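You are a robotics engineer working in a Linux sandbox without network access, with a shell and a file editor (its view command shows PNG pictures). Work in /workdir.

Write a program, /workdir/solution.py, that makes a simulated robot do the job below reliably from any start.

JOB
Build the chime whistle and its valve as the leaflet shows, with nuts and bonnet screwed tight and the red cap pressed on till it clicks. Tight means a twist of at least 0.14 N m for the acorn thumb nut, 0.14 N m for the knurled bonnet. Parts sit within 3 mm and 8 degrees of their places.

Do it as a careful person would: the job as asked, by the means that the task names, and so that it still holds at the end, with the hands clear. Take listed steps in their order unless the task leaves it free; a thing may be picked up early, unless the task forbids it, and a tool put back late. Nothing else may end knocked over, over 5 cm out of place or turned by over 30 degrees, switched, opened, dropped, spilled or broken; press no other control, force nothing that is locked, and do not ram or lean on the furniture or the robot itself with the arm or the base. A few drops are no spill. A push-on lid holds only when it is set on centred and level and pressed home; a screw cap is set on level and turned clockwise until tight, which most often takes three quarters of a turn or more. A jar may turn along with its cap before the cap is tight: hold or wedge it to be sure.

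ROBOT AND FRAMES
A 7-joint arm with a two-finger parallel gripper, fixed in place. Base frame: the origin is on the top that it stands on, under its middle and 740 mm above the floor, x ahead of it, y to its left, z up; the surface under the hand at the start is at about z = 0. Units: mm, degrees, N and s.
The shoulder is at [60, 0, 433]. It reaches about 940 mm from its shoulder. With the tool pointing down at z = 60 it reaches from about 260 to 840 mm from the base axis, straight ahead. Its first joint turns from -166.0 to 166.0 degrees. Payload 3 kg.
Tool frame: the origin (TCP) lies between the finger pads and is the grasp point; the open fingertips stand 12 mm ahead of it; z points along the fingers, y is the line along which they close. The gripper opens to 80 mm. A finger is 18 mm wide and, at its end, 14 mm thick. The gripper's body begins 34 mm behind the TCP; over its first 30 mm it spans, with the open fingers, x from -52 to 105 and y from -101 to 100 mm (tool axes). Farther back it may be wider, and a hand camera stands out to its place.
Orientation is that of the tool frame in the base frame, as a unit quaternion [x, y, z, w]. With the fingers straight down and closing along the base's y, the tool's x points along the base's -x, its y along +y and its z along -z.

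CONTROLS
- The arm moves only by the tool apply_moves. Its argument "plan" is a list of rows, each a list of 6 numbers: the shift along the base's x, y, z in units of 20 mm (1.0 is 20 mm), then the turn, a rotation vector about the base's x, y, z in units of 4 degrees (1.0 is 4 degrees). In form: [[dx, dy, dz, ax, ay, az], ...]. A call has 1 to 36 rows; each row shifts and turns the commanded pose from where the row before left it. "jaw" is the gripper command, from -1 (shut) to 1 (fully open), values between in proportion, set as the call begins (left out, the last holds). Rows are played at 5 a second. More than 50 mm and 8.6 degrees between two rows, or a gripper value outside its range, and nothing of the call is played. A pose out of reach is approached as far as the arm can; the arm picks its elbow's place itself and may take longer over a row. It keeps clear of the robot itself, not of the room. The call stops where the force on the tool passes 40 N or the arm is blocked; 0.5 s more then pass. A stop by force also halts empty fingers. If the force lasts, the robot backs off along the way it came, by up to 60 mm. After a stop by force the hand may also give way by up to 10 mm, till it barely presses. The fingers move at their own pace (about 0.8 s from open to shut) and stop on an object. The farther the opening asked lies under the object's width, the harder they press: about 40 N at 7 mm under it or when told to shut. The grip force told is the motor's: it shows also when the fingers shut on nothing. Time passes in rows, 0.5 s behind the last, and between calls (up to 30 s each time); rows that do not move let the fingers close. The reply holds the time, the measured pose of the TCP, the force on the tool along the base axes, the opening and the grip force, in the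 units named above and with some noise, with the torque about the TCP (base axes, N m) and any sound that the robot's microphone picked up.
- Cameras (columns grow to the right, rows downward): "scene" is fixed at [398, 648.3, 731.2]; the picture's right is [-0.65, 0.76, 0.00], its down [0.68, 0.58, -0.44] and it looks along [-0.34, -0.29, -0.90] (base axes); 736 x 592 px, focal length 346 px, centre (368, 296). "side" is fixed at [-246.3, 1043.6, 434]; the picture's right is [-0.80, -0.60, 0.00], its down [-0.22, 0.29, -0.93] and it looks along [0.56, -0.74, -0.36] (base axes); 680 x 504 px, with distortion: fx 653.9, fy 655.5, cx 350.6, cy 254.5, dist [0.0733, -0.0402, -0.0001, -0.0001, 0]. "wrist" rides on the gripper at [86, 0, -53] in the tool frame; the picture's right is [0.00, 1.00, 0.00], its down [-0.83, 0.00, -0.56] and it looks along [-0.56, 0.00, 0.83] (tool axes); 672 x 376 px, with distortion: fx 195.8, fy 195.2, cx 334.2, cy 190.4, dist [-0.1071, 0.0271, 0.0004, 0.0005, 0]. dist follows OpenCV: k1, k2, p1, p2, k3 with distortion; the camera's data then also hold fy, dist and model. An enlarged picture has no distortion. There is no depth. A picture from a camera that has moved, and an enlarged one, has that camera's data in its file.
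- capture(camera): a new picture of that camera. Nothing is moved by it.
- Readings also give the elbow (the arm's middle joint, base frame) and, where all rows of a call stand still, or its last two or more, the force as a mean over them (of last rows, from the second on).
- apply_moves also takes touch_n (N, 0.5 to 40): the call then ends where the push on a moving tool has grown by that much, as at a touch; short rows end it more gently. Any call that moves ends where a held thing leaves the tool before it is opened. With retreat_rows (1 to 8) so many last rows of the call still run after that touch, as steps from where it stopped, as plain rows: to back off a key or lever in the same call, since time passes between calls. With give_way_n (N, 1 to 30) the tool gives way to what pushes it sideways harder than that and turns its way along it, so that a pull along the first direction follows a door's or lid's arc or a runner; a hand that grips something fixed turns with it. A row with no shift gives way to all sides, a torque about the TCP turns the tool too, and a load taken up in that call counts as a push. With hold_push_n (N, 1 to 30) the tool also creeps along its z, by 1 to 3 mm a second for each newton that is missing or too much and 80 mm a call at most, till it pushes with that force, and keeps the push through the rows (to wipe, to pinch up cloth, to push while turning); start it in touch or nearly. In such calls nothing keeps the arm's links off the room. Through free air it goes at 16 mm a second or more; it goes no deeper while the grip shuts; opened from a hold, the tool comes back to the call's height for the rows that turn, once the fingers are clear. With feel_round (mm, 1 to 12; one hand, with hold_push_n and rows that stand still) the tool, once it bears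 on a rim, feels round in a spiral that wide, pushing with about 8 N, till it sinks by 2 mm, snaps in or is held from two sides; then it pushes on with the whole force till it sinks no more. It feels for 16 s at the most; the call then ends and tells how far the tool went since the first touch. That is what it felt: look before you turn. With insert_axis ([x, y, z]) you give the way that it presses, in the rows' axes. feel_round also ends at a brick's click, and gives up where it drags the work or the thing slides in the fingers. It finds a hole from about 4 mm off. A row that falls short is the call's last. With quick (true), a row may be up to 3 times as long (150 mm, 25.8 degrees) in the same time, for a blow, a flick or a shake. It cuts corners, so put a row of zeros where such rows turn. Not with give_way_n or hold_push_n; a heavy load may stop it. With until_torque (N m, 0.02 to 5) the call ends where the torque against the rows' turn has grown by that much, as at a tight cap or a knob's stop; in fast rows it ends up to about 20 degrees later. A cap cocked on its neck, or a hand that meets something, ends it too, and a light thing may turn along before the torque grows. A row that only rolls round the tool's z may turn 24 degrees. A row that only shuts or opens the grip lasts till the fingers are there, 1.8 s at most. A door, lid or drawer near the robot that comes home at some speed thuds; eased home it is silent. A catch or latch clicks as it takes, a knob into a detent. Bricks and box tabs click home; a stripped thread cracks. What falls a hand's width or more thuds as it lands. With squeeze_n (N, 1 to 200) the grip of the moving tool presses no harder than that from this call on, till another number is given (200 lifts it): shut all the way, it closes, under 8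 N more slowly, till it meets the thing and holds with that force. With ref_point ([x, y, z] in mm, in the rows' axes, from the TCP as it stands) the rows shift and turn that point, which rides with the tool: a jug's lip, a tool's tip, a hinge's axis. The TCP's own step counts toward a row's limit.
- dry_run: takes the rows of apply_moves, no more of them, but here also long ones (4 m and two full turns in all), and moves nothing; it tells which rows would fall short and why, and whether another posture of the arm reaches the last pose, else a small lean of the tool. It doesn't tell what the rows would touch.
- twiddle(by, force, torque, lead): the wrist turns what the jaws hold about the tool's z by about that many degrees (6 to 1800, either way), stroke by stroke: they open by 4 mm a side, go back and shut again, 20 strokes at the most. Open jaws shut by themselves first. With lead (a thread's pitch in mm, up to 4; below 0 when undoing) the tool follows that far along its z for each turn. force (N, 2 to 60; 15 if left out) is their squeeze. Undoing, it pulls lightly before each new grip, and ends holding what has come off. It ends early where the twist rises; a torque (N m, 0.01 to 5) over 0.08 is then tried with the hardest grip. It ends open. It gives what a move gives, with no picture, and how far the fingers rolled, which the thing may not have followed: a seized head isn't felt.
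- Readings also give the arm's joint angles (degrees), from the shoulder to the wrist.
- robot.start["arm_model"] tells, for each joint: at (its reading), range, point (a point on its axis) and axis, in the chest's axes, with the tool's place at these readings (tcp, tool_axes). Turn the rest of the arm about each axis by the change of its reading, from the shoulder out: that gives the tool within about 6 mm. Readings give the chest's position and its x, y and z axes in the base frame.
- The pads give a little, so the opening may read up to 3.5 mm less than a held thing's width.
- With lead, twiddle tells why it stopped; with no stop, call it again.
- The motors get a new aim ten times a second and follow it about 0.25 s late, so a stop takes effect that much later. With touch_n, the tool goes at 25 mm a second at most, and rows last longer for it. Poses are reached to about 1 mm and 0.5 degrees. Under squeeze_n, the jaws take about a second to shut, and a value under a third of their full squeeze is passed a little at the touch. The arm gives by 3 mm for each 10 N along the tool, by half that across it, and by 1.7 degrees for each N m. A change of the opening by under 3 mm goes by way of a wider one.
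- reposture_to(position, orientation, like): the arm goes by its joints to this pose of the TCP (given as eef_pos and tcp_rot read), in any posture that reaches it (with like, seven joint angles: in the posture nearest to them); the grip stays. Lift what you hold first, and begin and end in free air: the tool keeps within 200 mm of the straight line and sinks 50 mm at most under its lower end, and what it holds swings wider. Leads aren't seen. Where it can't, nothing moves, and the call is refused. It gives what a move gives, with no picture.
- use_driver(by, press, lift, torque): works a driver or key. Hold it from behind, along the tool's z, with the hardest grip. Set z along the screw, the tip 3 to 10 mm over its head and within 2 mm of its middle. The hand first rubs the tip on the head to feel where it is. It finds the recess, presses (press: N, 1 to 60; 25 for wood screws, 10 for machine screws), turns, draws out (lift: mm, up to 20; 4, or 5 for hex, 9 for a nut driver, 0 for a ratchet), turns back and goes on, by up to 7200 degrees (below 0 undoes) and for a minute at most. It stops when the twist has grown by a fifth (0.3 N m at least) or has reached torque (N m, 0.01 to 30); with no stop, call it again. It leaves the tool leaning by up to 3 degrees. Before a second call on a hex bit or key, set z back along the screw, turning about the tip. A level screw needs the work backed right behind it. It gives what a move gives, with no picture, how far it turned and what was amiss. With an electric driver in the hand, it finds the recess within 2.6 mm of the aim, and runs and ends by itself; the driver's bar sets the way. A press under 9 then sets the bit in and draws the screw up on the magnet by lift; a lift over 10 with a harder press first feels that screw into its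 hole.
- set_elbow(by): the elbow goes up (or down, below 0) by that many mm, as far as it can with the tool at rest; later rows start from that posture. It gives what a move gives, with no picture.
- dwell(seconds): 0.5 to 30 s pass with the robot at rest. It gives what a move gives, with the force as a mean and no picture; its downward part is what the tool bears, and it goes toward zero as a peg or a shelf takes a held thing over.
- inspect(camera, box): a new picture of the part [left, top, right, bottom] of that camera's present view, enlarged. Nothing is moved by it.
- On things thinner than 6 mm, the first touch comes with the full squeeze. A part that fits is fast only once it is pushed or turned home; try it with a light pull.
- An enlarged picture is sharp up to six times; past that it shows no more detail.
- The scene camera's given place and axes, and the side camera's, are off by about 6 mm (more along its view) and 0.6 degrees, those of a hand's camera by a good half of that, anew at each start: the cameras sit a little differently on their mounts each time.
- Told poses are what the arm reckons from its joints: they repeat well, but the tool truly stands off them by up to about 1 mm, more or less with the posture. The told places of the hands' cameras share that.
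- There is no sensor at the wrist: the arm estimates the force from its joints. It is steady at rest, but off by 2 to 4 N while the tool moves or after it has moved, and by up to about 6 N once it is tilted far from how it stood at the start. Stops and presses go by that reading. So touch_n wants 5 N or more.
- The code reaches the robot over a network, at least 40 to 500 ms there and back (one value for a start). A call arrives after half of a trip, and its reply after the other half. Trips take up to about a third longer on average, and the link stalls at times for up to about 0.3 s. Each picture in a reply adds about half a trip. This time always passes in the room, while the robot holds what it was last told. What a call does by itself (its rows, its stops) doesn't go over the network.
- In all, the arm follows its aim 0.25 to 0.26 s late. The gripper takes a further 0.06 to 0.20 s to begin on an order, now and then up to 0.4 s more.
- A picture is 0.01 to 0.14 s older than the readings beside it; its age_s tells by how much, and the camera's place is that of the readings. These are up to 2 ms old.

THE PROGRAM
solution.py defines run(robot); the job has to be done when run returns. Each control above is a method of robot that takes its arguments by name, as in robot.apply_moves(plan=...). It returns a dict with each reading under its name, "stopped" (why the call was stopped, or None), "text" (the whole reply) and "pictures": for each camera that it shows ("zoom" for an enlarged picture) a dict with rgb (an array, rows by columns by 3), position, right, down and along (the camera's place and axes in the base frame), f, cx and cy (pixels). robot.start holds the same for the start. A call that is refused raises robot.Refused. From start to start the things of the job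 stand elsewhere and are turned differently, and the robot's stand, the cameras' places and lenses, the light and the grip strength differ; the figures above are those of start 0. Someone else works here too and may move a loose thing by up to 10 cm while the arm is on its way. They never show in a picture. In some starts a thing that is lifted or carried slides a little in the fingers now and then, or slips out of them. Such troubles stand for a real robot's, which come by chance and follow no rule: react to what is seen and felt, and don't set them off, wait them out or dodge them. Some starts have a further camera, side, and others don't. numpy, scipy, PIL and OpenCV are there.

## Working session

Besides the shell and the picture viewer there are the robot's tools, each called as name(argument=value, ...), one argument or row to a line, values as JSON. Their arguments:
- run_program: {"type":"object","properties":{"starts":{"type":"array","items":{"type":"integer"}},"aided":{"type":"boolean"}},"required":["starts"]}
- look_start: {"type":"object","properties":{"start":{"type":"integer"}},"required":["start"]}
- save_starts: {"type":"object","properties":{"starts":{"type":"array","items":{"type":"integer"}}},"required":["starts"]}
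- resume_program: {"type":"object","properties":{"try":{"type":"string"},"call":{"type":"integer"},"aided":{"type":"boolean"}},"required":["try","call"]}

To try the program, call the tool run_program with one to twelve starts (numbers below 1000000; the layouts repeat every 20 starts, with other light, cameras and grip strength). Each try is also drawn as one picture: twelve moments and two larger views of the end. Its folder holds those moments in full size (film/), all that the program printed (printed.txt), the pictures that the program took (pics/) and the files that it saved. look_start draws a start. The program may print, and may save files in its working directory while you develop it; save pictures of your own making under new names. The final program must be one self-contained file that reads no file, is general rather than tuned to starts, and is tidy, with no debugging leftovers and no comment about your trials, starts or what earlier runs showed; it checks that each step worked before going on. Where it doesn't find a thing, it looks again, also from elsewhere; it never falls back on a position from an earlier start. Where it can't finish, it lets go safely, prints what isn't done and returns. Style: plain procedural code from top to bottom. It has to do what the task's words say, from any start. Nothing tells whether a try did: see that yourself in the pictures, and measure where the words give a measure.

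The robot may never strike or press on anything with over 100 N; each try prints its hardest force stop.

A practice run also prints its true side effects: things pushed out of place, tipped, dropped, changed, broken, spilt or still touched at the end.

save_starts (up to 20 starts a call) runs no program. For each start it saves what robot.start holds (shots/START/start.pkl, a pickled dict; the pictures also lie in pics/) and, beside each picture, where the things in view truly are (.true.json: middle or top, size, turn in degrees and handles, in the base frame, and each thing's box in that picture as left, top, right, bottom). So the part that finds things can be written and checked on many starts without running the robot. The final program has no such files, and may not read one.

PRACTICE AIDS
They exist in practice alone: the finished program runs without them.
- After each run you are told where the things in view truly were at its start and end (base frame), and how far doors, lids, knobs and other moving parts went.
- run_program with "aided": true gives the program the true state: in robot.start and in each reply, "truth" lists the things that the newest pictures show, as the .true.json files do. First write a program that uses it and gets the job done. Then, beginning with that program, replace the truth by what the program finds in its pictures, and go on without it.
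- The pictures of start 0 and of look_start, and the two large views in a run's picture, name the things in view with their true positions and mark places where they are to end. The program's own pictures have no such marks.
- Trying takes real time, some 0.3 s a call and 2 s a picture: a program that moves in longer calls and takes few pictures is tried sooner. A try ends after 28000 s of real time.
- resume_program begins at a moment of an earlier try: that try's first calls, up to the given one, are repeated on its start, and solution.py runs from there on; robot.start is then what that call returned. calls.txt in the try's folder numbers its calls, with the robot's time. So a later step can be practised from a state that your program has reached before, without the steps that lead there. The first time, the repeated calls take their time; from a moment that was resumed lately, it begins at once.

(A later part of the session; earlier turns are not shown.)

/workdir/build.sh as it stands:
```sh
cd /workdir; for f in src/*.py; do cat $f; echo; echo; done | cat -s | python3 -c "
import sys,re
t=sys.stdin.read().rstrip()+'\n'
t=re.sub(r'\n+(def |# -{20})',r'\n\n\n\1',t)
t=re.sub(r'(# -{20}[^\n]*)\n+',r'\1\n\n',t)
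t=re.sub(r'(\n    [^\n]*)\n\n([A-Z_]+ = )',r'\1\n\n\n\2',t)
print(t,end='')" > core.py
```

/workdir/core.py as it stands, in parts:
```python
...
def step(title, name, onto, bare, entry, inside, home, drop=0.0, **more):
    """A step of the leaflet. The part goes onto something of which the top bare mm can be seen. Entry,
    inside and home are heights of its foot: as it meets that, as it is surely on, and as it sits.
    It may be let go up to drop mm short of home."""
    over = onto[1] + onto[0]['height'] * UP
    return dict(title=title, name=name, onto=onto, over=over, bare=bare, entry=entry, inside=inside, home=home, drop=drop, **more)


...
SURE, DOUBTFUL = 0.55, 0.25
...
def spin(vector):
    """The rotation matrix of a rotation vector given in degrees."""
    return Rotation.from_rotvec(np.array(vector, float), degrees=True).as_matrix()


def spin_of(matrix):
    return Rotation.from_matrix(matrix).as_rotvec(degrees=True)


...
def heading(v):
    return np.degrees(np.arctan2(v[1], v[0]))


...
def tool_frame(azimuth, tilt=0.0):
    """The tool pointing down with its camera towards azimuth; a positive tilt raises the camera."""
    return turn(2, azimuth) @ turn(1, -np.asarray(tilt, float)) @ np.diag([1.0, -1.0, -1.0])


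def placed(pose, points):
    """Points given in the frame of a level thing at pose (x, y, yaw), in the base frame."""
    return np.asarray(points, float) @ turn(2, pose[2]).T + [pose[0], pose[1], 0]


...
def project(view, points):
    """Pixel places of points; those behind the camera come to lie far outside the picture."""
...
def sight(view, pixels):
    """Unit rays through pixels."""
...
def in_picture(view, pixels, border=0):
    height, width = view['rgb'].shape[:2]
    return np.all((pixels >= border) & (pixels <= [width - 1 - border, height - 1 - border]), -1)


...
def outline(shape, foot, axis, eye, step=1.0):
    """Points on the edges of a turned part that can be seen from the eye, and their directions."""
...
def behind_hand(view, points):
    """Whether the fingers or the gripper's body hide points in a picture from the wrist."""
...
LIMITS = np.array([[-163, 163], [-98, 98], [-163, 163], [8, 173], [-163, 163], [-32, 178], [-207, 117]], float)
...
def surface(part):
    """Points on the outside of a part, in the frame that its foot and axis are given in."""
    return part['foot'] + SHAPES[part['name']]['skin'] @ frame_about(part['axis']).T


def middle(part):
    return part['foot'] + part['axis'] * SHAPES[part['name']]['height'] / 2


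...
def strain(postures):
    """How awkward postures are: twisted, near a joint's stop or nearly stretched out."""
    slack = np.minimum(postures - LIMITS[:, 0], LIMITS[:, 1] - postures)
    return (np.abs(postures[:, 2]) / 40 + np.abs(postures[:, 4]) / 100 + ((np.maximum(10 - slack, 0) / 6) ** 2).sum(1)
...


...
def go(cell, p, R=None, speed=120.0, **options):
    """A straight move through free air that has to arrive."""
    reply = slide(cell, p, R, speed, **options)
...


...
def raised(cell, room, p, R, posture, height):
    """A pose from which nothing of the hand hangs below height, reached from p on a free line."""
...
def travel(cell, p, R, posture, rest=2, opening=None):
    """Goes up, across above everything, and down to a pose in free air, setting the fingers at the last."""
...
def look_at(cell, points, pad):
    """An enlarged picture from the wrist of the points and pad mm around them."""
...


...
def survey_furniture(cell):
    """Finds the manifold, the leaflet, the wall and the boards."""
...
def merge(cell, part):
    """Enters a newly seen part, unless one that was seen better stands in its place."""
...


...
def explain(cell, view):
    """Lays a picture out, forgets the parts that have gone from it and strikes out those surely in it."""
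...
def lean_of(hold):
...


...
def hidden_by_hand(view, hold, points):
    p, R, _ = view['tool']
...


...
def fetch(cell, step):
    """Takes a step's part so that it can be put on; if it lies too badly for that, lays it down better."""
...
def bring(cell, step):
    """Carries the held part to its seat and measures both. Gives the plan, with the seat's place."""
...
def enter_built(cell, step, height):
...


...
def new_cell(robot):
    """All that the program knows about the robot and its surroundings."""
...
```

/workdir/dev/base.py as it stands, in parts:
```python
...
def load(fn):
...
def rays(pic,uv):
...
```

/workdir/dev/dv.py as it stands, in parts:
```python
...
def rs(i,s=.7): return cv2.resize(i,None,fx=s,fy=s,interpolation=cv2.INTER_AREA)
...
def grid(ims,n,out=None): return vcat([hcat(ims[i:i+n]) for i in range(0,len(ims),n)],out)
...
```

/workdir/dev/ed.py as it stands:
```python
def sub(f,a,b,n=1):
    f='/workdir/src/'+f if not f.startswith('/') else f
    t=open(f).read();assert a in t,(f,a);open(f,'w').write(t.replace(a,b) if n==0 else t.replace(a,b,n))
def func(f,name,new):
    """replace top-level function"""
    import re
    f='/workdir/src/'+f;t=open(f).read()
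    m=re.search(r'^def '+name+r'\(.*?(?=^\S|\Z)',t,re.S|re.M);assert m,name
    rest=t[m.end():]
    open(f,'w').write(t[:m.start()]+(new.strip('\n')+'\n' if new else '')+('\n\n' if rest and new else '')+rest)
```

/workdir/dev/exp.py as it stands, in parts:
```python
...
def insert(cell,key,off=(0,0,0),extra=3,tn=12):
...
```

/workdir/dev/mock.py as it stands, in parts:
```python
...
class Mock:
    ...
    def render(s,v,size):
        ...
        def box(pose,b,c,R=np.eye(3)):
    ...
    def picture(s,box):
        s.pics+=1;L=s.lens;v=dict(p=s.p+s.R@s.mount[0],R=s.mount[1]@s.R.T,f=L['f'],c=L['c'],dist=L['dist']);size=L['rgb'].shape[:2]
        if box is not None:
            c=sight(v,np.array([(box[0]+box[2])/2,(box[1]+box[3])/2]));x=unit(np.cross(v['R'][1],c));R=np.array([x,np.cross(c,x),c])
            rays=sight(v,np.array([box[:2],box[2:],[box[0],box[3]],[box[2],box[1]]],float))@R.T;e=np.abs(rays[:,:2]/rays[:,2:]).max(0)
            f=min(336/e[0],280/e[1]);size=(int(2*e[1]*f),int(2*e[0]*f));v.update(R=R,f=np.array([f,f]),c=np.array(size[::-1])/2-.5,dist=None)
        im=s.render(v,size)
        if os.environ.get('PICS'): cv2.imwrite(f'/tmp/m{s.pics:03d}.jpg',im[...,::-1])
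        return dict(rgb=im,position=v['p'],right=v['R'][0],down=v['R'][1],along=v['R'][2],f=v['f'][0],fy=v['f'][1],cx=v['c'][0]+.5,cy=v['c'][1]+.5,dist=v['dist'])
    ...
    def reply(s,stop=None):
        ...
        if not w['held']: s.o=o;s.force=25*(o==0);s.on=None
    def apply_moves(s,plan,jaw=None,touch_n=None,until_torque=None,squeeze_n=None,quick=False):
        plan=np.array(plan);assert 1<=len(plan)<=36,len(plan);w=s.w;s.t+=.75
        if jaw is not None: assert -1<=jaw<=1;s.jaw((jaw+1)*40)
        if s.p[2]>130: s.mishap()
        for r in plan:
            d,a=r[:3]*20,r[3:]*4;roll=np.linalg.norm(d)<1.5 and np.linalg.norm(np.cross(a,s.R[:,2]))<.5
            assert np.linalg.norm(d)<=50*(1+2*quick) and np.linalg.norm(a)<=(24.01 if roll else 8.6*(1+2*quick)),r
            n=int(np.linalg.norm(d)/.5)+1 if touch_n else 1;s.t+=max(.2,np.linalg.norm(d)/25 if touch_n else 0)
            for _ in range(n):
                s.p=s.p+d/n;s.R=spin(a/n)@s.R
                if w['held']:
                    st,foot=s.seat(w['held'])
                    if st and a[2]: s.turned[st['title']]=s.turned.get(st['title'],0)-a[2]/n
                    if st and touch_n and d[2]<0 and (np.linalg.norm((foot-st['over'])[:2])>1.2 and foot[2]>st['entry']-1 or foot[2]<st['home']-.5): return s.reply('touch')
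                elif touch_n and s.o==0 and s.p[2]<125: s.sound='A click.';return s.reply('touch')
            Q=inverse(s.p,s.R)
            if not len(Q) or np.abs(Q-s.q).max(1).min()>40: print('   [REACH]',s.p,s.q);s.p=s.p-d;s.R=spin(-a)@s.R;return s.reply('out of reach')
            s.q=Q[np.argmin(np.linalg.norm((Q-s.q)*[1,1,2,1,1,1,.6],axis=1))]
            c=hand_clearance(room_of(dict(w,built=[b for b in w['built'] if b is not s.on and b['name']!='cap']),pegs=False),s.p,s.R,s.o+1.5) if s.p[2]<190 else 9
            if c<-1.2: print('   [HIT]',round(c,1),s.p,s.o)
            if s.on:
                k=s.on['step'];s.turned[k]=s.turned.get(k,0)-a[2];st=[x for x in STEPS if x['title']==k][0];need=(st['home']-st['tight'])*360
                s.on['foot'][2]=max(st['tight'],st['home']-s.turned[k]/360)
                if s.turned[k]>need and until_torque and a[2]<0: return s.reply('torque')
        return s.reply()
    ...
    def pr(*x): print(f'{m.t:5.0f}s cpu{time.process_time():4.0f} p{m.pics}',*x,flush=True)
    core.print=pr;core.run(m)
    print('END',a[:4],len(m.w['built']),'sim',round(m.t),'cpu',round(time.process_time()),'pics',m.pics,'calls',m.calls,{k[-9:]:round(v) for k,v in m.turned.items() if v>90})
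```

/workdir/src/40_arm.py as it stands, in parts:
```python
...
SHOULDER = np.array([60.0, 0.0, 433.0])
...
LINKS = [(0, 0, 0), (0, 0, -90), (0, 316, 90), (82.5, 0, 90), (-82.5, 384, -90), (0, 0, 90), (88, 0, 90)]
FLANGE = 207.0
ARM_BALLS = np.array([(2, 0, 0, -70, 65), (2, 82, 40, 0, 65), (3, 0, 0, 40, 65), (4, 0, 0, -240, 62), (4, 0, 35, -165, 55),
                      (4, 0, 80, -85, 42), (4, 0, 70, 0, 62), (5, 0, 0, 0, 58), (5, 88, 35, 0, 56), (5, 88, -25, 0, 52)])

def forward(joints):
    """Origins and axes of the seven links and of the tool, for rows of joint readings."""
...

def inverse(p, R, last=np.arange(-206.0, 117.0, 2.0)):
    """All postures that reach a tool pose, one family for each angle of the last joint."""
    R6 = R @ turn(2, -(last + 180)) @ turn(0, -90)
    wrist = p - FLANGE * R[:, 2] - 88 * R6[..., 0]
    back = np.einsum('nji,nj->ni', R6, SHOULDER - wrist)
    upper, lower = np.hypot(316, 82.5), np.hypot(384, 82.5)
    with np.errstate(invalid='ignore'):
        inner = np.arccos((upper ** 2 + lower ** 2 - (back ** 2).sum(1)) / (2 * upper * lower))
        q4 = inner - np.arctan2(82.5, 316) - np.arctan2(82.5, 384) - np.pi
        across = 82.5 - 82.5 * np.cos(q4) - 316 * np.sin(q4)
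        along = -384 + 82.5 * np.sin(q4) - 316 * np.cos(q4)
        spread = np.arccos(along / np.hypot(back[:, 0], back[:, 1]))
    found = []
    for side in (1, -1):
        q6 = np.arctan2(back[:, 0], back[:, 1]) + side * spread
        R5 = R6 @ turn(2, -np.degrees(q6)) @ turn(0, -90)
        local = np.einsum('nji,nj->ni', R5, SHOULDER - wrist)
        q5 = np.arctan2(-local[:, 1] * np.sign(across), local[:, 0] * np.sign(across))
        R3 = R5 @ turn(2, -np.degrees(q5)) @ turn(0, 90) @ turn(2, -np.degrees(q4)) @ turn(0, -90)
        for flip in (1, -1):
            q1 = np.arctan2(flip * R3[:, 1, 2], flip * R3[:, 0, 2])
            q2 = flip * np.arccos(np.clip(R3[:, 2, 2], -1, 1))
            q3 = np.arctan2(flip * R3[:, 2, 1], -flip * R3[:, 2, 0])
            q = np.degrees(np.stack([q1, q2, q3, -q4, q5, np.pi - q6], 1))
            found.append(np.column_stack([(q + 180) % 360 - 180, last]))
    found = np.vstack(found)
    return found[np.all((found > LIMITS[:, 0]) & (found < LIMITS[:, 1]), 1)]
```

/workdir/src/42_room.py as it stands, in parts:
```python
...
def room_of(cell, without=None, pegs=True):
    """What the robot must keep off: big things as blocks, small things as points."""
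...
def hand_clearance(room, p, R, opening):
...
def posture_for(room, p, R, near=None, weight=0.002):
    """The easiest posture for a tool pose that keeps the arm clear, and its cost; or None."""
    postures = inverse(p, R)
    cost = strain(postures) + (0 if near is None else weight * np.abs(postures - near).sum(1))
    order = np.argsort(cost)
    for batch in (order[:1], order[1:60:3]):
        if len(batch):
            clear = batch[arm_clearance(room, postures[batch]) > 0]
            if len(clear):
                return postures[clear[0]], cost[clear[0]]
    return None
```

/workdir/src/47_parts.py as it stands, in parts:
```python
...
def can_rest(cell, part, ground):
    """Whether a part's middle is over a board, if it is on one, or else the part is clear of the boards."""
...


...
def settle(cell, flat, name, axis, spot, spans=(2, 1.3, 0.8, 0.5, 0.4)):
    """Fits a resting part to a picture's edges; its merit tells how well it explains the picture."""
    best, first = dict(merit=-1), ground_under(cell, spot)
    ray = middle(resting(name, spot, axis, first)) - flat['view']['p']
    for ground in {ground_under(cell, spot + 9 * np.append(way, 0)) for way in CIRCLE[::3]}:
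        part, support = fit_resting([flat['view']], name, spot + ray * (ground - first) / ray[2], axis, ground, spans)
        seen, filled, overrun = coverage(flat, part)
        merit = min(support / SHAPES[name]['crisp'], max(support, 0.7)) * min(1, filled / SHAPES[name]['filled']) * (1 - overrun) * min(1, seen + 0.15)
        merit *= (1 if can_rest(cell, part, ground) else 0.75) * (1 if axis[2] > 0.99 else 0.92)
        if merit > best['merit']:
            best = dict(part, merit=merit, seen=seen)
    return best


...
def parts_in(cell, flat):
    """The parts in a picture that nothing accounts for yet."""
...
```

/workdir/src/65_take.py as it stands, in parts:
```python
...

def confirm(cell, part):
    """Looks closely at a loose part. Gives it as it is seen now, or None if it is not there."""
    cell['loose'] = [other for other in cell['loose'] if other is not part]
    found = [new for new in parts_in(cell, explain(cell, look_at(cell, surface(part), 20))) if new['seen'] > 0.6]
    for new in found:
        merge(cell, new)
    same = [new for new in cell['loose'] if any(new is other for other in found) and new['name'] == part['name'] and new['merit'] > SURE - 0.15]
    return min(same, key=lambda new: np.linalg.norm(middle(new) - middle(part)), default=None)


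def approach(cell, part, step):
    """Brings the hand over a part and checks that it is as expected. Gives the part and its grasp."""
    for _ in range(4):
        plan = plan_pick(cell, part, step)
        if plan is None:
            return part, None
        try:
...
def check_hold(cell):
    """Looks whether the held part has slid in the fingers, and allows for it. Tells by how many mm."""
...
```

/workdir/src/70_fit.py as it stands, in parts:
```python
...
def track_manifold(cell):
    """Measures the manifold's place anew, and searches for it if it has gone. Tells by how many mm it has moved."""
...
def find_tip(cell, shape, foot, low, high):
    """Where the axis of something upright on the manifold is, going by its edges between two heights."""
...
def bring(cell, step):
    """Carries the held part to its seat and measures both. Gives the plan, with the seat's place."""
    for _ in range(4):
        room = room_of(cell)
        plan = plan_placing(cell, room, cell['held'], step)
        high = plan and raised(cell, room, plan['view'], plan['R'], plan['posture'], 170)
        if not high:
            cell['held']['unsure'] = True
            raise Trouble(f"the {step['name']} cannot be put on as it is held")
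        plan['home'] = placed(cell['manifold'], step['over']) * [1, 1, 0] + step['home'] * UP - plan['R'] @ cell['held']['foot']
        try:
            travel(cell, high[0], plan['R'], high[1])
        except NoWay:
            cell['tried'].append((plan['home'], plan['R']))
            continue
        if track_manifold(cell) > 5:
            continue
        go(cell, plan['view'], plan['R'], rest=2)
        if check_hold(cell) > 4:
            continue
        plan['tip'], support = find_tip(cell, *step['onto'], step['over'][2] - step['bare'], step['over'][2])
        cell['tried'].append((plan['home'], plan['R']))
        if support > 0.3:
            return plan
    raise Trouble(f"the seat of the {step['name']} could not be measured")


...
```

View /tmp/a.png

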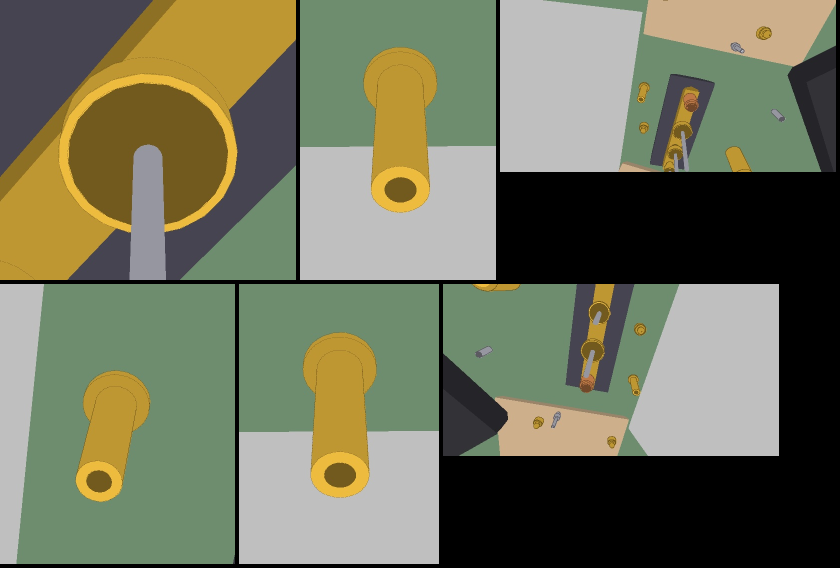

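```bash
cd /workdir && python3 - <<'E'
import sys;sys.path.insert(0,'dev')
from ed import *
sub('47_parts.py',"""* (1 - overrun) * min(1, seen + 0.15)
        merit *= (1 if can_rest(cell, part, ground) else 0.75) * (1 if axis[2] > 0.99 else 0.92)
        if merit > best['merit']:
            best = dict(part, merit=merit, seen=seen)""","""* (1 - overrun)
        merit *= (1 if can_rest(cell, part, ground) else 0.75) * (1 if axis[2] > 0.99 else 0.92)
        if merit * min(1, seen + 0.15) > best['merit']:
            best = dict(part, merit=merit * min(1, seen + 0.15), likeness=merit, seen=seen)""")
func('65_take.py','confirm','''
def confirm(cell, part):
    """Looks closely at a loose part. Gives it as it is seen now, or None if it is not there."""
    cell['loose'] = [other for other in cell['loose'] if other is not part]
    flat = explain(cell, look_at(cell, surface(part), 20))
    expected = settle(cell, flat, part['name'], part['axis'], middle(part) * [1, 1, 0], (3, 2, 1.3, 0.8, 0.5, 0.4))
    if expected['likeness'] > SURE + 0.15 and expected['seen'] > 0.15:
        found = [dict(expected, merit=expected['likeness'])]
    else:
        found = [new for new in parts_in(cell, flat) if new['seen'] > 0.6]
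        found += [dict(expected, merit=expected['likeness'] - 0.05)] * (expected['likeness'] > SURE - 0.1 and expected['seen'] > 0.15)
    for new in found:
        merge(cell, new)
    same = [new for new in cell['loose'] if any(new is other for other in found) and new['name'] == part['name'] and new['merit'] > SURE - 0.15]
    return min(same, key=lambda new: np.linalg.norm(middle(new) - middle(part)), default=None)
''')
sub('70_fit.py',"""        try:
            travel(cell, high[0], plan['R'], high[1])
        except NoWay:
            cell['tried'].append((plan['home'], plan['R']))
            continue
        if track_manifold(cell) > 5:
            continue
        go(cell, plan['view'], plan['R'], rest=2)
        if check_hold(cell) > 4:
            continue
        plan['tip'], support = find_tip(cell, *step['onto'], step['over'][2] - step['bare'], step['over'][2])
        cell['tried'].append((plan['home'], plan['R']))
""","""        cell['tried'].append((plan['home'], plan['R']))
        try:
            travel(cell, high[0], plan['R'], high[1])
        except NoWay:
            continue
        if track_manifold(cell) > 5:
            continue
        go(cell, plan['view'], plan['R'], rest=2)
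        if check_hold(cell) > 4:
            continue
        plan['tip'], support = find_tip(cell, *step['onto'], step['over'][2] - step['bare'], step['over'][2])
""")
E
sed -i 's/expected\[.likeness.\] > SURE - 0.1 and expected\[.seen.\] > 0.15)/int(expected["likeness"] > SURE - 0.1 and expected["seen"] > 0.15))/; s/"likeness"/'"'likeness'"'/; s/"seen"/'"'seen'"'/' src/65_take.py; grep -n "likeness" src/65_take.py; sh build.sh; (timeout 400 python3 dev/mock.py 1 > /tmp/o1.txt 2>&1 &  timeout 400 python3 dev/mock.py 11 > /tmp/o11.txt 2>&1; wait); cut -c1-200 /tmp/o1.txt | head -60; cut -c1-200 /tmp/o11.txt | head -60
```

```text
24:    if expected['likeness'] > SURE + 0.15 and expected['seen'] > 0.15:
25:        found = [dict(expected, merit=expected['likeness'])]
28:        found += [dict(expected, merit=expected['likeness'] - 0.05)] * (int(expected['likeness'] > SURE - 0.1 and expected['seen'] > 0.15))
   [seat] small chamber [0.22 0.28] 34.0 0.0 lean 0 turned None
   69s cpu  22 p35 small chamber: done
   [seat] middle chamber [ 0.34 -0.21] 46.0 0.0 lean 0 turned None
   97s cpu  30 p41 middle chamber: done
   [seat] large chamber [ 0.24 -0.22] 60.0 0.0 lean 0 turned None
  123s cpu  38 p47 large chamber: done
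   [seat] small spindle [ 0.44 -0.93] -0.9 0.8 lean 0 turned None
  155s cpu  39 p53 small spindle: done
   [seat] middle spindle [-0.68 -0.99] -0.2 0.4 lean 0 turned None
  190s cpu  41 p59 middle spindle: done
  223s cpu  47 p74 large spindle: the seat of the large spindle could not be measured
  241s cpu  51 p86 large spindle: the seat of the large spindle could not be measured
  272s cpu  54 p98 large spindle: the seat of the large spindle could not be measured
  291s cpu  56 p110 large spindle: the seat of the large spindle could not be measured
   [down] large spindle [ 373.58 -121.99   89.17] 10
  329s cpu  59 p121 large spindle: the large spindle is not on its seat
  396s cpu  70 p142 large spindle: the large spindle is not in sight
  470s cpu  80 p160 large spindle: the large spindle is not in sight
  532s cpu  92 p178 large spindle: the large spindle is not in sight
  605s cpu 105 p198 large spindle: the large spindle is not in sight
  675s cpu 113 p214 large spindle: the large spindle is not in sight
  753s cpu 125 p238 large spindle: the large spindle is not in sight
  812s cpu 134 p256 large spindle: the large spindle is not in sight
   [REACH] [549.89  87.59 316.79] [ -10.97    3.78   16.59  138.8    37.59   38.6  -108.  ]
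  882s cpu 147 p277 large spindle: the large spindle is not in sight
  939s cpu 157 p295 large spindle: the large spindle is not in sight
  939s cpu 157 p295 Stopping: the large spindle could not be fitted. Not done: large spindle, small bell, middle bell, large bell, nut on the small bell, nut on the middle bell, nut on the large bell,
END [1.0, 0, 0, 0] 5 sim 943 cpu 157 pics 295 calls 489 {}
   [seat] small chamber [-0.19  0.08] 34.0 0.0 lean 0 turned None
   86s cpu  26 p36 small chamber: done
   [seat] middle chamber [-0.17  0.09] 50.0 0.0 lean 0 turned None
  111s cpu  31 p42 middle chamber: done
   [seat] large chamber [-0.25  0.52] 2.6 5.4 lean 43 turned None
  148s cpu  38 p48 large chamber: done
   [REACH] [422.18  -8.83 197.5 ] [ -7.26  -3.45   6.13 163.09   1.06  20.35   2.  ]
  162s cpu  39 p51 small spindle: a move fell short (out of reach)
   [REACH] [422.16  -8.94 197.5 ] [ -7.52  -3.45   6.38 163.09   1.1   20.35 -28.  ]
  166s cpu  39 p52 small spindle: a move fell short (out of reach)
   [seat] small spindle [-0.06  0.13] -0.7 0.6 lean 0 turned None
  186s cpu  40 p56 small spindle: done
   [seat] middle spindle [-0.02 -0.36] -0.0 0.0 lean 0 turned None
  215s cpu  42 p62 middle spindle: done
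   [REACH] [334.42 -98.65 241.32] [ -19.8    -4.43  -32.32  164.83   64.33   70.02 -160.  ]
  242s cpu  52 p68 large spindle: a move fell short (out of reach)
  278s cpu  57 p80 large spindle: the seat of the large spindle could not be measured
  321s cpu  64 p94 large spindle: the seat of the large spindle could not be measured
  333s cpu  67 p103 large spindle: the seat of the large spindle could not be measured
  349s cpu  70 p115 large spindle: the seat of the large spindle could not be measured
  364s cpu  73 p127 large spindle: the seat of the large spindle could not be measured
  379s cpu  77 p139 large spindle: the seat of the large spindle could not be measured
  394s cpu  81 p151 large spindle: the seat of the large spindle could not be measured
  408s cpu  84 p163 large spindle: the seat of the large spindle could not be measured
  423s cpu  88 p175 large spindle: the seat of the large spindle could not be measured
  438s cpu  91 p187 large spindle: the seat of the large spindle could not be measured
  452s cpu  94 p199 large spindle: the seat of the large spindle could not be measured
  467s cpu  98 p211 large spindle: the seat of the large spindle could not be measured
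  482s cpu 102 p223 large spindle: the seat of the large spindle could not be measured
  482s cpu 102 p223 Stopping: the large spindle could not be fitted. Not done: large spindle, small bell, middle bell, large bell, nut on the small bell, nut on the middle bell, nut on the large bell,
   [down] large spindle [376.51 275.52  13.65] 91
END [11.0, 0, 0, 0] 5 sim 499 cpu 102 pics 223 calls 300 {}
```

```bash
cd /workdir && cat > /tmp/t1.py <<'E'
import sys;sys.path.insert(0,'/workdir/dev')
from mock import *
m=Mock(11)
ft=core.find_tip;ch=core.check_hold;tm=core.track_manifold
def f(*a):
    r=ft(*a);print('tip',r,m.pics);return r
def c(*a):
    r=ch(*a);print('hold',r,m.pics);return r
core.find_tip=f;core.check_hold=c
cell=core.new_cell(m);w=m.w
cell.update(manifold=w['manifold'].copy(),wall=w['wall'],leaflet=w['leaflet'],boards=list(w['boards']))
views=core.survey_furniture(cell)
for st in STEPS[:5]:
    p=[q for q in w['loose'] if q['name']==st['name']][0];w['loose']=[q for q in w['loose'] if q is not p]
    core.enter_built(cell,st,st['home']);core.enter_built(w,st,st['home'])
cell['loose']=[dict(p,merit=.8) for p in w['loose']]
cell['tried']=[]
os.environ['PICS']='1'
core.fetch(cell,STEPS[5]);print(cell['held']['look']['support'],lean_of(cell['held']))
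try: core.bring(cell,STEPS[5])
except Trouble as e: print(e)
E
rm -f /tmp/m0*.jpg /tmp/m1*.jpg /tmp/m2*.jpg; python3 /tmp/t1.py; ls /tmp/m*.jpg
```

```text
0.3406563724821211 -72.00000017212551
hold 1.265787631216 11
tip (array([339.68, -93.39,   0.  ]), 0.0) 12
hold 0.7561815104131782 14
tip (array([339.55, -92.82,   0.  ]), 0.0) 15
hold 0.6464939877504108 17
tip (array([339.53, -93.32,   0.  ]), 0.0) 18
the seat of the large spindle could not be measured
/tmp/m008.jpg
/tmp/m009.jpg
/tmp/m010.jpg
/tmp/m011.jpg
/tmp/m012.jpg
/tmp/m013.jpg
/tmp/m014.jpg
/tmp/m015.jpg
/tmp/m016.jpg
/tmp/m017.jpg
/tmp/m018.jpg
```

```bash
cd /workdir && python3 -c "
import sys;sys.path.insert(0,'dev')
from dv import *
grid([rs(cv2.imread(f'/tmp/m{k:03d}.jpg')[...,::-1].copy(),.45) for k in (8,9,10,11,12,15)],3,'/tmp/a.png')"
```

```text
(no output)
```

View /tmp/a.png

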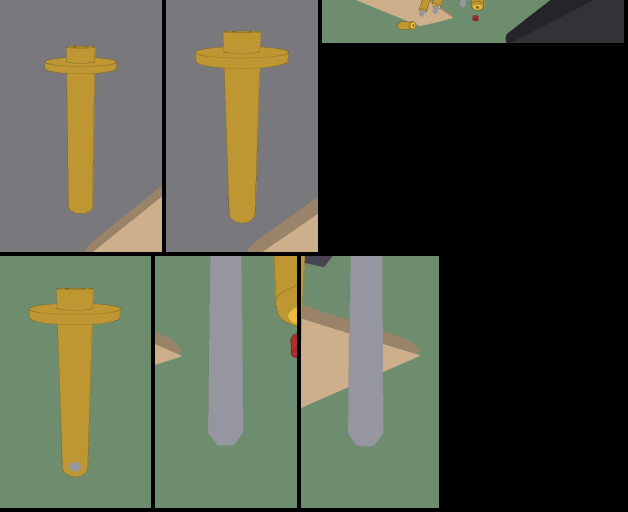

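```bash
cd /workdir && cat >> /tmp/t1.py <<'E'
st=STEPS[5];shape,foot=st['onto'];foot=placed(cell['manifold'],foot);low,high=120,140
view = core.look_at(cell, foot * [1, 1, 0] + np.array([low * UP, high * UP]), shape['radius'] + 8)
P,T=outline(shape,foot,UP,view['p'],.5);print(len(P),P[:,2].min(),P[:,2].max(),view['p'],foot,cell['p'])
k=(P[:,2]>low);print(k.sum(),behind_hand(view,P)[k].sum(),hidden_by_hand(view,cell['held'],P)[k].sum(),in_picture(view,project(view,P),4)[k].sum())
E
python3 /tmp/t1.py | tail -3
```

```text
the seat of the large spindle could not be measured
473 32.0 140.0 [ 332.65 -178.84  158.7 ] [339.53 -93.32  32.  ] [ 338.7 -101.5  224.7]
102 0 100 102
```

```bash
cd /workdir && cat >> /tmp/t1.py <<'E'
h=cell['held'];p,R,_=view['tool'];print(p,p+R@h['foot'],R@h['axis'],h['foot'],h['axis'], m.p+m.R@w['held']['foot'])
for r in SHAPES['large spindle']['rings']: print(r.min(0),r.max(0))
E
python3 /tmp/t1.py | tail -4
```

```text
102 0 100 102
[340.87 -77.86 167.51] [ 338.72 -106.82  111.23] [0.05 0.57 0.82] [56.89 -0.22 27.83] [-0.95  0.   -0.31] [339.4  -93.92 162.12]
[-6.5 -6.5  0. ] [ 6.5  6.5 84. ]
[-16.5 -16.5   6.5] [16.5 16.5  9.5]
```

```bash
cd /workdir && python3 -c "
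import sys;sys.path.insert(0,'dev')
from dv import *
d=pickle.load(open(glob.glob('runs/019_*/all.pkl')[0],'rb'))
for v in d['views'][:12]: print(v['rgb'].shape,v['f'],v['c'],v['dist'] is None,v['tool'][1][:,2])
"
```

```text
(376, 672, 3) [195.8 195.2] [333.7 189.9] False [-0.12  0.21 -0.97]
(376, 672, 3) [195.8 195.2] [333.7 189.9] False [-0.24  0.   -0.97]
(376, 672, 3) [195.8 195.2] [333.7 189.9] False [-0.12 -0.21 -0.97]
(378, 672, 3) [298.6 298.6] [322.1 254.2] True [-0.  0. -1.]
(378, 672, 3) [277.1 277.1] [440.  301.2] True [ 0.  0. -1.]
(378, 672, 3) [313.3 313.3] [306.4 187.4] True [ 0.  0. -1.]
(378, 672, 3) [327.2 327.2] [302.7 278.8] True [ 0.  0. -1.]
(378, 672, 3) [368.6 368.6] [336.6 327.2] True [ 0.15 -0.09 -0.99]
(378, 672, 3) [1683.1 1683.1] [-819.2  362.4] True [ 0.15 -0.09 -0.99]
(378, 672, 3) [779. 779.] [-148.4  813. ] True [ 0.15 -0.09 -0.99]
(378, 672, 3) [1478.7 1478.7] [203.6 901.8] True [ 0.15 -0.09 -0.99]
(378, 672, 3) [1733.3 1733.3] [-494.8  569.6] True [ 0.15 -0.09 -0.99]
```

```bash
cd /workdir && python3 - <<'E'
import sys;sys.path.insert(0,'dev')
from ed import *
t=open('dev/mock.py').read()
a=t.index("            c=sight(v,np.array([(box[0]+box[2])/2");b=t.index("        im=s.render(v,size)")
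t=t[:a]+"""            rays=sight(v,np.array([box[:2],box[2:],[box[0],box[3]],[box[2],box[1]]],float))@v['R'].T;e=rays[:,:2]/rays[:,2:];lo,hi=e.min(0),e.max(0)
            f=min(np.array([672,378])/(hi-lo));size=(378,672);v.update(f=np.array([f,f]),c=np.array([335.5,188.5])-f*(lo+hi)/2,dist=None)
"""+t[b:]
open('dev/mock.py','w').write(t)
E
(timeout 500 python3 dev/mock.py 1 > /tmp/o1.txt 2>&1 &  timeout 500 python3 dev/mock.py 11 > /tmp/o11.txt 2>&1; wait); cut -c1-200 /tmp/o1.txt | head -60; cut -c1-200 /tmp/o11.txt | head -60
```

```text
   [REACH] [366.1    6.1  173.25] [   3.11   -8.36   -2.38  172.8    -1.29   15.56 -178.  ]
   46s cpu  17 p25 small chamber: a move fell short (out of reach)
   [REACH] [366.1    6.1  173.26] [   3.11   -8.36   -2.38  172.8    -1.29   15.56 -178.  ]
   47s cpu  19 p25 small chamber: a move fell short (out of reach)
   [REACH] [366.1    6.1  173.26] [   3.11   -8.36   -2.38  172.8    -1.29   15.56 -178.  ]
   48s cpu  21 p25 small chamber: a move fell short (out of reach)
   [REACH] [366.1    6.1  173.26] [   3.11   -8.36   -2.38  172.8    -1.29   15.56 -178.  ]
   50s cpu  22 p25 small chamber: a move fell short (out of reach)
   [REACH] [366.1    6.1  173.26] [   3.11   -8.36   -2.38  172.8    -1.29   15.56 -178.  ]
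   51s cpu  24 p25 small chamber: a move fell short (out of reach)
   [REACH] [366.1    6.1  173.26] [   3.11   -8.36   -2.38  172.8    -1.29   15.56 -178.  ]
   52s cpu  25 p25 small chamber: a move fell short (out of reach)
   [REACH] [366.1    6.1  173.26] [   3.11   -8.36   -2.38  172.8    -1.29   15.56 -178.  ]
   53s cpu  27 p25 small chamber: a move fell short (out of reach)
   [REACH] [366.1    6.1  173.26] [   3.11   -8.36   -2.38  172.8    -1.29   15.56 -178.  ]
   54s cpu  28 p25 small chamber: a move fell short (out of reach)
   [REACH] [366.1    6.1  173.26] [   3.11   -8.36   -2.38  172.8    -1.29   15.56 -178.  ]
   56s cpu  30 p25 small chamber: a move fell short (out of reach)
   [REACH] [366.1    6.1  173.26] [   3.11   -8.36   -2.38  172.8    -1.29   15.56 -178.  ]
   57s cpu  31 p25 small chamber: a move fell short (out of reach)
   [REACH] [366.1    6.1  173.26] [   3.11   -8.36   -2.38  172.8    -1.29   15.56 -178.  ]
   58s cpu  33 p25 small chamber: a move fell short (out of reach)
   [REACH] [366.1    6.1  173.26] [   3.11   -8.36   -2.38  172.8    -1.29   15.56 -178.  ]
   59s cpu  35 p25 small chamber: a move fell short (out of reach)
   [REACH] [366.1    6.1  173.26] [   3.11   -8.36   -2.38  172.8    -1.29   15.56 -178.  ]
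   60s cpu  36 p25 small chamber: a move fell short (out of reach)
   [REACH] [366.1    6.1  173.26] [   3.11   -8.36   -2.38  172.8    -1.29   15.56 -178.  ]
   62s cpu  38 p25 small chamber: a move fell short (out of reach)
   62s cpu  38 p25 Stopping: the small chamber could not be fitted. Not done: small chamber, middle chamber, large chamber, small spindle, middle spindle, large spindle, small bell, middle bell, large
END [1.0, 0, 0, 0] 0 sim 66 cpu 38 pics 25 calls 39 {}
   [seat] small chamber [-0.07 -0.05] 34.0 0.0 lean 0 turned None
   87s cpu  24 p36 small chamber: done
   [seat] middle chamber [-0.05 -0.02] 50.0 0.0 lean 0 turned None
  112s cpu  29 p42 middle chamber: done
  125s cpu  55 p46 large chamber: the large chamber could not be approached
   [REACH] [388.6  181.2  204.95] [ 54.08   7.54 -25.13 163.64  -9.29   2.74   4.  ]
   [seat] large chamber [-1.05 -0.25] 2.4 6.6 lean 43 turned None
  168s cpu  61 p52 large chamber: done
   [REACH] [421.86  -8.74 197.5 ] [ -6.1   -3.49   4.93 163.14   0.86  20.33   2.  ]
  183s cpu  62 p55 small spindle: a move fell short (out of reach)
   [seat] small spindle [-0.13 -0.01] -0.0 0.0 lean 0 turned None
  198s cpu  63 p59 small spindle: done
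   [seat] middle spindle [-0.23  0.17] -0.0 0.0 lean 0 turned None
  227s cpu  64 p65 middle spindle: done
   [seat] large spindle [-0.54 -0.48] -0.0 0.3 lean -64 turned None
  265s cpu  73 p71 large spindle: done
  265s cpu 103 p71 small bell: the small bell could not be approached
  268s cpu 131 p71 small bell: the small bell could not be approached
  268s cpu 158 p71 small bell: the small bell could not be approached
  268s cpu 185 p71 small bell: the small bell could not be approached
  268s cpu 212 p71 small bell: the small bell could not be approached
  268s cpu 239 p71 small bell: the small bell could not be approached
  268s cpu 267 p71 small bell: the small bell could not be approached
  268s cpu 294 p71 small bell: the small bell could not be approached
  268s cpu 322 p71 small bell: the small bell could not be approached
  268s cpu 357 p71 small bell: the small bell could not be approached
  268s cpu 387 p71 small bell: the small bell could not be approached
  268s cpu 416 p71 small bell: the small bell could not be approached
  268s cpu 445 p71 small bell: the small bell could not be approached
  268s cpu 476 p71 small bell: the small bell could not be approached
  268s cpu 476 p71 Stopping: the small bell could not be fitted. Not done: small bell, middle bell, large bell, nut on the small bell, nut on the middle bell, nut on the large bell, spring, plunger, b
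   [REACH] [ 339.4 -100.1  288.4] [ -36.81    2.     -9.22  150.52   42.42   83.8  -160.  ]
END [11.0, 0, 0, 0] 6 sim 272 cpu 476 pics 71 calls 153 {}
```

```bash
cd /workdir && python3 - <<'E'
import sys;sys.path.insert(0,'dev')
from ed import *
sub('40_arm.py','''def inverse(p, R, last=np.arange(-206.0, 117.0, 2.0)):
    """All postures that reach a tool pose, one family for each angle of the last joint."""
''','''def inverse(p, R):
    """The postures that reach a tool pose, for a range of angles of the last joint."""
    last = (heading(R.T @ (p - SHOULDER)) * -1 + np.append(SWIVELS, SWIVELS + 180) + 225) % 360 - 225
''')
sub('40_arm.py',"FLANGE = 207.0\n","FLANGE = 207.0\nSWIVELS = 90 * np.linspace(-1, 1, 91) * np.abs(np.linspace(-1, 1, 91)) ** 1.2\n")
sub('40_arm.py',"(heading(R.T @ (p - SHOULDER)) * -1 + np.append(SWIVELS, SWIVELS + 180) + 225)","(np.append(SWIVELS, SWIVELS + 180) - heading(R.T @ (p - SHOULDER)) + 225)")
E
sh build.sh; python3 -c "
import sys;sys.path.insert(0,'dev')
from dv import *
for p,az in (([366,6,173],0),([421,-8,197],180),([500,300,60],50),([300,-200,100],130)):
    R=tool_frame(az);t=time.time();Q=inverse(np.array(p,float),R);t=time.time()-t;k=np.argsort(strain(Q))[:4];print(len(Q),round(t*1e3,1));print(Q[k]);print(np.abs(forward(Q)[0][:,-1]-p).max())
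"
```

```text
187 1.7
[[   1.12    0.11    0.    171.92    0.      7.97 -178.88]
 [   3.38    0.11   -2.25  171.92    0.03    7.97 -178.9 ]
 [  -1.14    0.11    2.25  171.92   -0.03    7.97 -178.86]
 [ -22.06   19.83   29.73  142.07  154.05  -22.62   30.38]]
9.663381206337363e-12
157 1.0
[[ -1.27   0.35   0.   163.07   0.    16.58  -1.27]
 [ -2.65   0.35   1.38 163.07  -0.03  16.58  -1.25]
 [  0.11   0.35  -1.38 163.07   0.03  16.58  -1.29]
 [ -7.6    0.35   6.3  163.07  -0.14  16.58  -1.17]]
5.059064278611913e-12
59 1.2
[[  34.29   40.8     0.    124.77    0.     14.43 -195.71]
 [  34.3    40.8    -0.01  124.77    0.03   14.43 -195.73]
 [  34.27   40.8     0.01  124.77   -0.03   14.43 -195.69]
 [  34.36   40.8    -0.05  124.77    0.13   14.43 -195.81]]
6.252776074688882e-13
154 0.9
[[-39.81  21.05   0.   166.12   0.    -7.17  10.19]
 [-39.8   21.05  -0.01 166.12  -0.03  -7.17  10.22]
 [-39.81  21.05   0.01 166.12   0.03  -7.17  10.17]
 [-39.79  21.05  -0.04 166.12  -0.12  -7.17  10.29]]
7.105427357601002e-13
```

```bash
cd /workdir && python3 - <<'E'
import sys;sys.path.insert(0,'dev')
from ed import *
sub('42_room.py',"order[1:60:3]","order[4::6]")
t=open('dev/mock.py').read()
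a=t.index("            Q=inverse(s.p,s.R)");b=t.index("            c=hand_clearance(room_of(dict(w,built")
t=t[:a]+"""            if not s.ik(): print('   [REACH]',s.p,s.q);s.p=s.p-d;s.R=spin(-a)@s.R;return s.reply('out of reach')
"""+t[b:]
t=t.replace("    def apply_moves(s,","""    def ik(s):
        q=s.q.copy()
        for it in range(40):
            P,F=forward(q+np.vstack([np.zeros(7),.01*np.eye(7)]));P,F=P[:,-1],F[:,-1]
            e=np.append(s.p-P[0],5*spin_of(s.R@F[0].T))
            if np.abs(e).max()<.3 and it>1: s.q=q;return True
            J=np.column_stack([P[1:]-P[0],5*spin_of(F[1:]@F[0].T)]).T/.01
            free=np.ones(7)
            for _ in range(2):
                K=J*free;G=K.T@np.linalg.inv(K@K.T+.05*np.eye(6));dq=G@e+(np.eye(7)-G@K)@(free*np.eye(7)[2]*-np.clip(q[2],-1,1)*(it<2))
                free=free*((q+dq>LIMITS[:,0]-2)&(q+dq<LIMITS[:,1]+2))
            q=np.clip(q+dq*min(1,10/np.abs(dq).max()),LIMITS[:,0]-2,LIMITS[:,1]+2)
        return False
    def apply_moves(s,""")
t=t.replace("    core.print=pr;","""    tr=core.travel
    def travel_(cell,p,R,posture,**k):
        try: return tr(cell,p,R,posture,**k)
        except NoWay:
            room=room_of(cell);print('   [noway]',cell['p'].round(),cell['joints'].round(),p.round(),posture.round(),[(raised(cell,room,cell['p'],cell['R'],cell['joints'],h) is not None,raised(cell,room,p,R,posture,h) is not None) for h in (110,180,250,330)]);raise
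    core.travel=travel_
    core.print=pr;""")
open('dev/mock.py','w').write(t)
E
sh build.sh
(timeout 300 python3 dev/mock.py 1 > /tmp/o1.txt 2>&1 &  timeout 200 python3 dev/mock.py 11 > /tmp/o11.txt 2>&1; wait); cut -c1-250 /tmp/o1.txt | head -50; cut -c1-250 /tmp/o11.txt | head -30
```

```text
   [seat] small chamber [-0.02  0.03] 34.0 0.0 lean 0 turned None
   68s cpu  25 p31 small chamber: done
   [seat] middle chamber [-0.03 -0.03] 46.0 0.0 lean 0 turned None
   97s cpu  31 p37 middle chamber: done
   [seat] large chamber [-0.05 -0.01] 60.0 0.0 lean 0 turned None
  122s cpu  37 p43 large chamber: done
   [seat] small spindle [-0.09  0.08] -0.0 0.0 lean 0 turned None
  151s cpu  39 p49 small spindle: done
   [seat] middle spindle [-0.17  0.23] -0.0 0.0 lean 0 turned None
  177s cpu  41 p55 middle spindle: done
   [seat] large spindle [0.01 0.39] -0.0 0.0 lean 0 turned None
  213s cpu  44 p62 large spindle: done
   [seat] small bell [-0.2   0.16] -0.0 0.0 lean 0 turned None
  240s cpu  46 p68 small bell: done
   [seat] middle bell [ 0.24 -0.19] -0.0 0.0 lean 0 turned None
  267s cpu  48 p74 middle bell: done
   [seat] large bell [ 0.02 -0.1 ] -0.0 0.0 lean 10 turned None
  304s cpu  51 p80 large bell: done
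   [down] plunger [  -0.2  -375.13   22.  ] 0
   [seat] nut on the small bell [ 0.21 -0.42] -1.8 0.0 lean 0 turned 134.99999999999997
   [REACH] [447.8  -26.43 120.17] [ 65.91  40.   -54.42 147.36  79.33  32.08 117.31]
   [REACH] [447.8  -26.43 119.4 ] [ 67.95  42.24 -56.16 147.13  81.11  34.41 116.66]
   [REACH] [447.8  -26.43 118.63] [ 61.22  36.57 -50.23 147.5   76.52  28.1  118.26]
   [REACH] [447.8  -26.43 117.86] [ 63.15  38.3  -51.88 147.28  78.15  29.88 117.57]
Traceback (most recent call last):
  File "/workdir/dev/mock.py", line 151, in <module>
    core.print=pr;core.run(m)
                  ~~~~~~~~^^^
  File "/workdir/core.py", line 1944, in run
    carry_out(cell, steps[0])
    ~~~~~~~~~^^^^^^^^^^^^^^^^
  File "/workdir/core.py", line 1904, in carry_out
    tighten(cell, step)
    ~~~~~~~^^^^^^^^^^^^
  File "/workdir/core.py", line 1824, in tighten
    turned, stopped = sweep(cell, centre, min(span, 60 if stiff else span), span / 360 * (not stiff), 8 if stiff else 24,
                      ~~~~~^^^^^^^^^^^^^^^^^^^^^^^^^^^^^^^^^^^^^^^^^^^^^^^^^^^^^^^^^^^^^^^^^^^^^^^^^^^^^^^^^^^^^^^^^^^^^^
  File "/workdir/core.py", line 1787, in sweep
    reply = send(cell, 'apply_moves', plan=[[0.0] * 6] * ('jaw' in options) + rows, **options)
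  File "/workdir/core.py", line 981, in send
    reply = getattr(cell['robot'], control)(**arguments)
  File "/workdir/dev/mock.py", line 138, in apply_moves
    k=s.on['step'];s.turned[k]=s.turned.get(k,0)-a[2];st=[x for x in STEPS if x['title']==k][0];need=(st['home']-st['tight'])*360
                                                                                                                 ~~^^^^^^^^^
KeyError: 'tight'
   [noway] [ 130. -552.  286.] [ -85.   15.    1.  120.   10.   51. -135.] [204. 662. 286.] [  75.   32.    1.   95.   12.   55. -105.] [(True, True), (True, True), (True, True), (True, True)]
   [noway] [ 130. -552.  286.] [ -85.   15.    1.  120.   10.   51. -135.] [198. 698. 286.] [  76.   41.    1.   78.    8.   67. -130.] [(True, True), (True, True), (True, True), (True, True)]
   [noway] [ 130. -552.  286.] [ -85.   15.    1.  120.   10.   51. -135.] [191. 629. 286.] [ 75.  24.   2. 109.  12.  44. -76.] [(True, True), (True, True), (True, True), (True, True)]
   [noway] [ 130. -552.  286.] [ -85.   15.    1.  120.   10.   51. -135.] [163. 607. 286.] [ 80.  19.  -1. 119.  10.  35. -42.] [(True, True), (True, True), (True, True), (True, True)]
   [noway] [-95. 382. 286.] [111.  -9.   2. 155. -17.  32.  84.] [-176. -483.  286.] [-112.    9.   -3.  132.  -15.   36.   80.] [(True, True), (True, True), (True, True), (True, True)]
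   [seat] small chamber [-0.07 -0.05] 34.0 0.0 lean 0 turned None
  103s cpu  23 p37 small chamber: done
   [seat] middle chamber [-0.05 -0.02] 50.0 0.0 lean 0 turned None
  128s cpu  28 p43 middle chamber: done
   [down] large chamber [342.59 -93.34  44.59] 12
  174s cpu  47 p53 large chamber: the large chamber is not on its seat
  252s cpu  55 p73 large chamber: the large chamber is not in sight
   [noway] [ 164. -498.  286.] [ -78.   10.   -0.  127.   -0.   53. -180.] [761.  45. 295.] [   4.   33.    0.   92.    0.   52. -180.] [(True, True), (True, True), (True, True), (True, True)]
   [noway] [ 164. -498.  286.] [ -78.   10.   -0.  127.   -0.   53. -180.] [761.  42. 295.] [   4.   33.   -0.   92.   -2.   52. -149.] [(True, True), (True, True), (True, True), (True, True)]
   [noway] [ 164. -498.  286.] [ -78.   10.   -0.  127.   -0.   53. -180.] [758.  40. 295.] [   3.   34.    0.   91.   -4.   54. -118.] [(True, True), (True, True), (True, True), (True, True)]
   [noway] [ 164. -498.  286.] [ -78.   10.   -0.  127.   -0.   53. -180.] [755.  39. 295.] [  4.  34.  -0.  90.  -4.  56. -88.] [(True, True), (True, True), (True, True), (True, True)]
   [noway] [ 164. -498.  286.] [ -78.   10.   -0.  127.   -0.   53. -180.] [791. 131. 295.] [  10.   41.    0.   79.   -0.   57. -180.] [(True, True), (True, True), (True, True), (True, True)]
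   [noway] [ 164. -498.  286.] [ -78.   10.   -0.  127.   -0.   53. -180.] [791. 128. 295.] [  11.   41.   -0.   78.   -1.   58. -149.] [(True, True), (True, True), (True, True), (True, True)]
   [noway] [ 164. -498.  286.] [ -78.   10.   -0.  127.   -0.   53. -180.] [761.  65. 286.] [  3.  34.   0.  93.  12.  50. -74.] [(True, True), (True, True), (True, True), (True, True)]
   [noway] [ 164. -498.  286.] [ -78.   10.   -0.  127.   -0.   53. -180.] [789. 125. 295.] [  10.   41.   -0.   78.   -3.   59. -118.] [(True, True), (True, True), (True, True), (True, True)]
   [noway] [ 164. -498.  286.] [ -78.   10.   -0.  127.   -0.   53. -180.] [109. 394. 286.] [  83.   -7.    0.  149.   -0.   48. -180.] [(True, True), (True, True), (True, True), (True, True)]
   [noway] [ 164. -498.  286.] [ -78.   10.   -0.  127.   -0.   53. -180.] [142. 380. 286.] [  77.   -8.   -0.  151.    5.   47. -160.] [(True, True), (True, True), (True, True), (True, True)]
   [noway] [ 164. -498.  286.] [ -78.   10.   -0.  127.   -0.   53. -180.] [164. 352. 286.] [  71.  -13.    0.  156.   11.   44. -140.] [(True, True), (True, True), (True, True), (True, True)]
   [noway] [ 164. -498.  286.] [ -78.   10.   -0.  127.   -0.   53. -180.] [ 73. 389. 286.] [  89.   -8.    1.  151.   -5.   47. -200.] [(True, True), (True, True), (True, True), (True, True)]
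  301s cpu  62 p88 large chamber: the large chamber is not in sight
   [noway] [724.  67. 286.] [   6.   35.   -0.   88.   -0.   67. -180.] [  80. -442.  286.] [-84.  -5.  -5. 150.  17.  33. -83.] [(True, True), (True, True), (True, True), (True, True)]
   [noway] [724.  67. 286.] [   6.   35.   -0.   88.   -0.   67. -180.] [  77. -477.  286.] [ -98.    2.    7.  139.   15.   41. -112.] [(True, True), (True, True), (True, True), (True, True)]
   [noway] [724.  67. 286.] [   6.   35.   -0.   88.   -0.   67. -180.] [  14. -489.  261.] [-104.   11.    2.  132.   29.   51. -133.] [(True, True), (True, True), (True, True), (True, True)]
   [noway] [724.  67. 286.] [   6.   35.   -0.   88.   -0.   67. -180.] [ 100. -412.  286.] [-83. -11.  -1. 158.  13.  25. -47.] [(True, True), (True, True), (True, True), (True, True)]
   [noway] [724.  67. 286.] [   6.   35.   -0.   88.   -0.   67. -180.] [ -42. -296.  286.] [-111.  -22.    1.  164.    5.   47. -162.] [(True, True), (True, True), (True, True), (True, True)]
```

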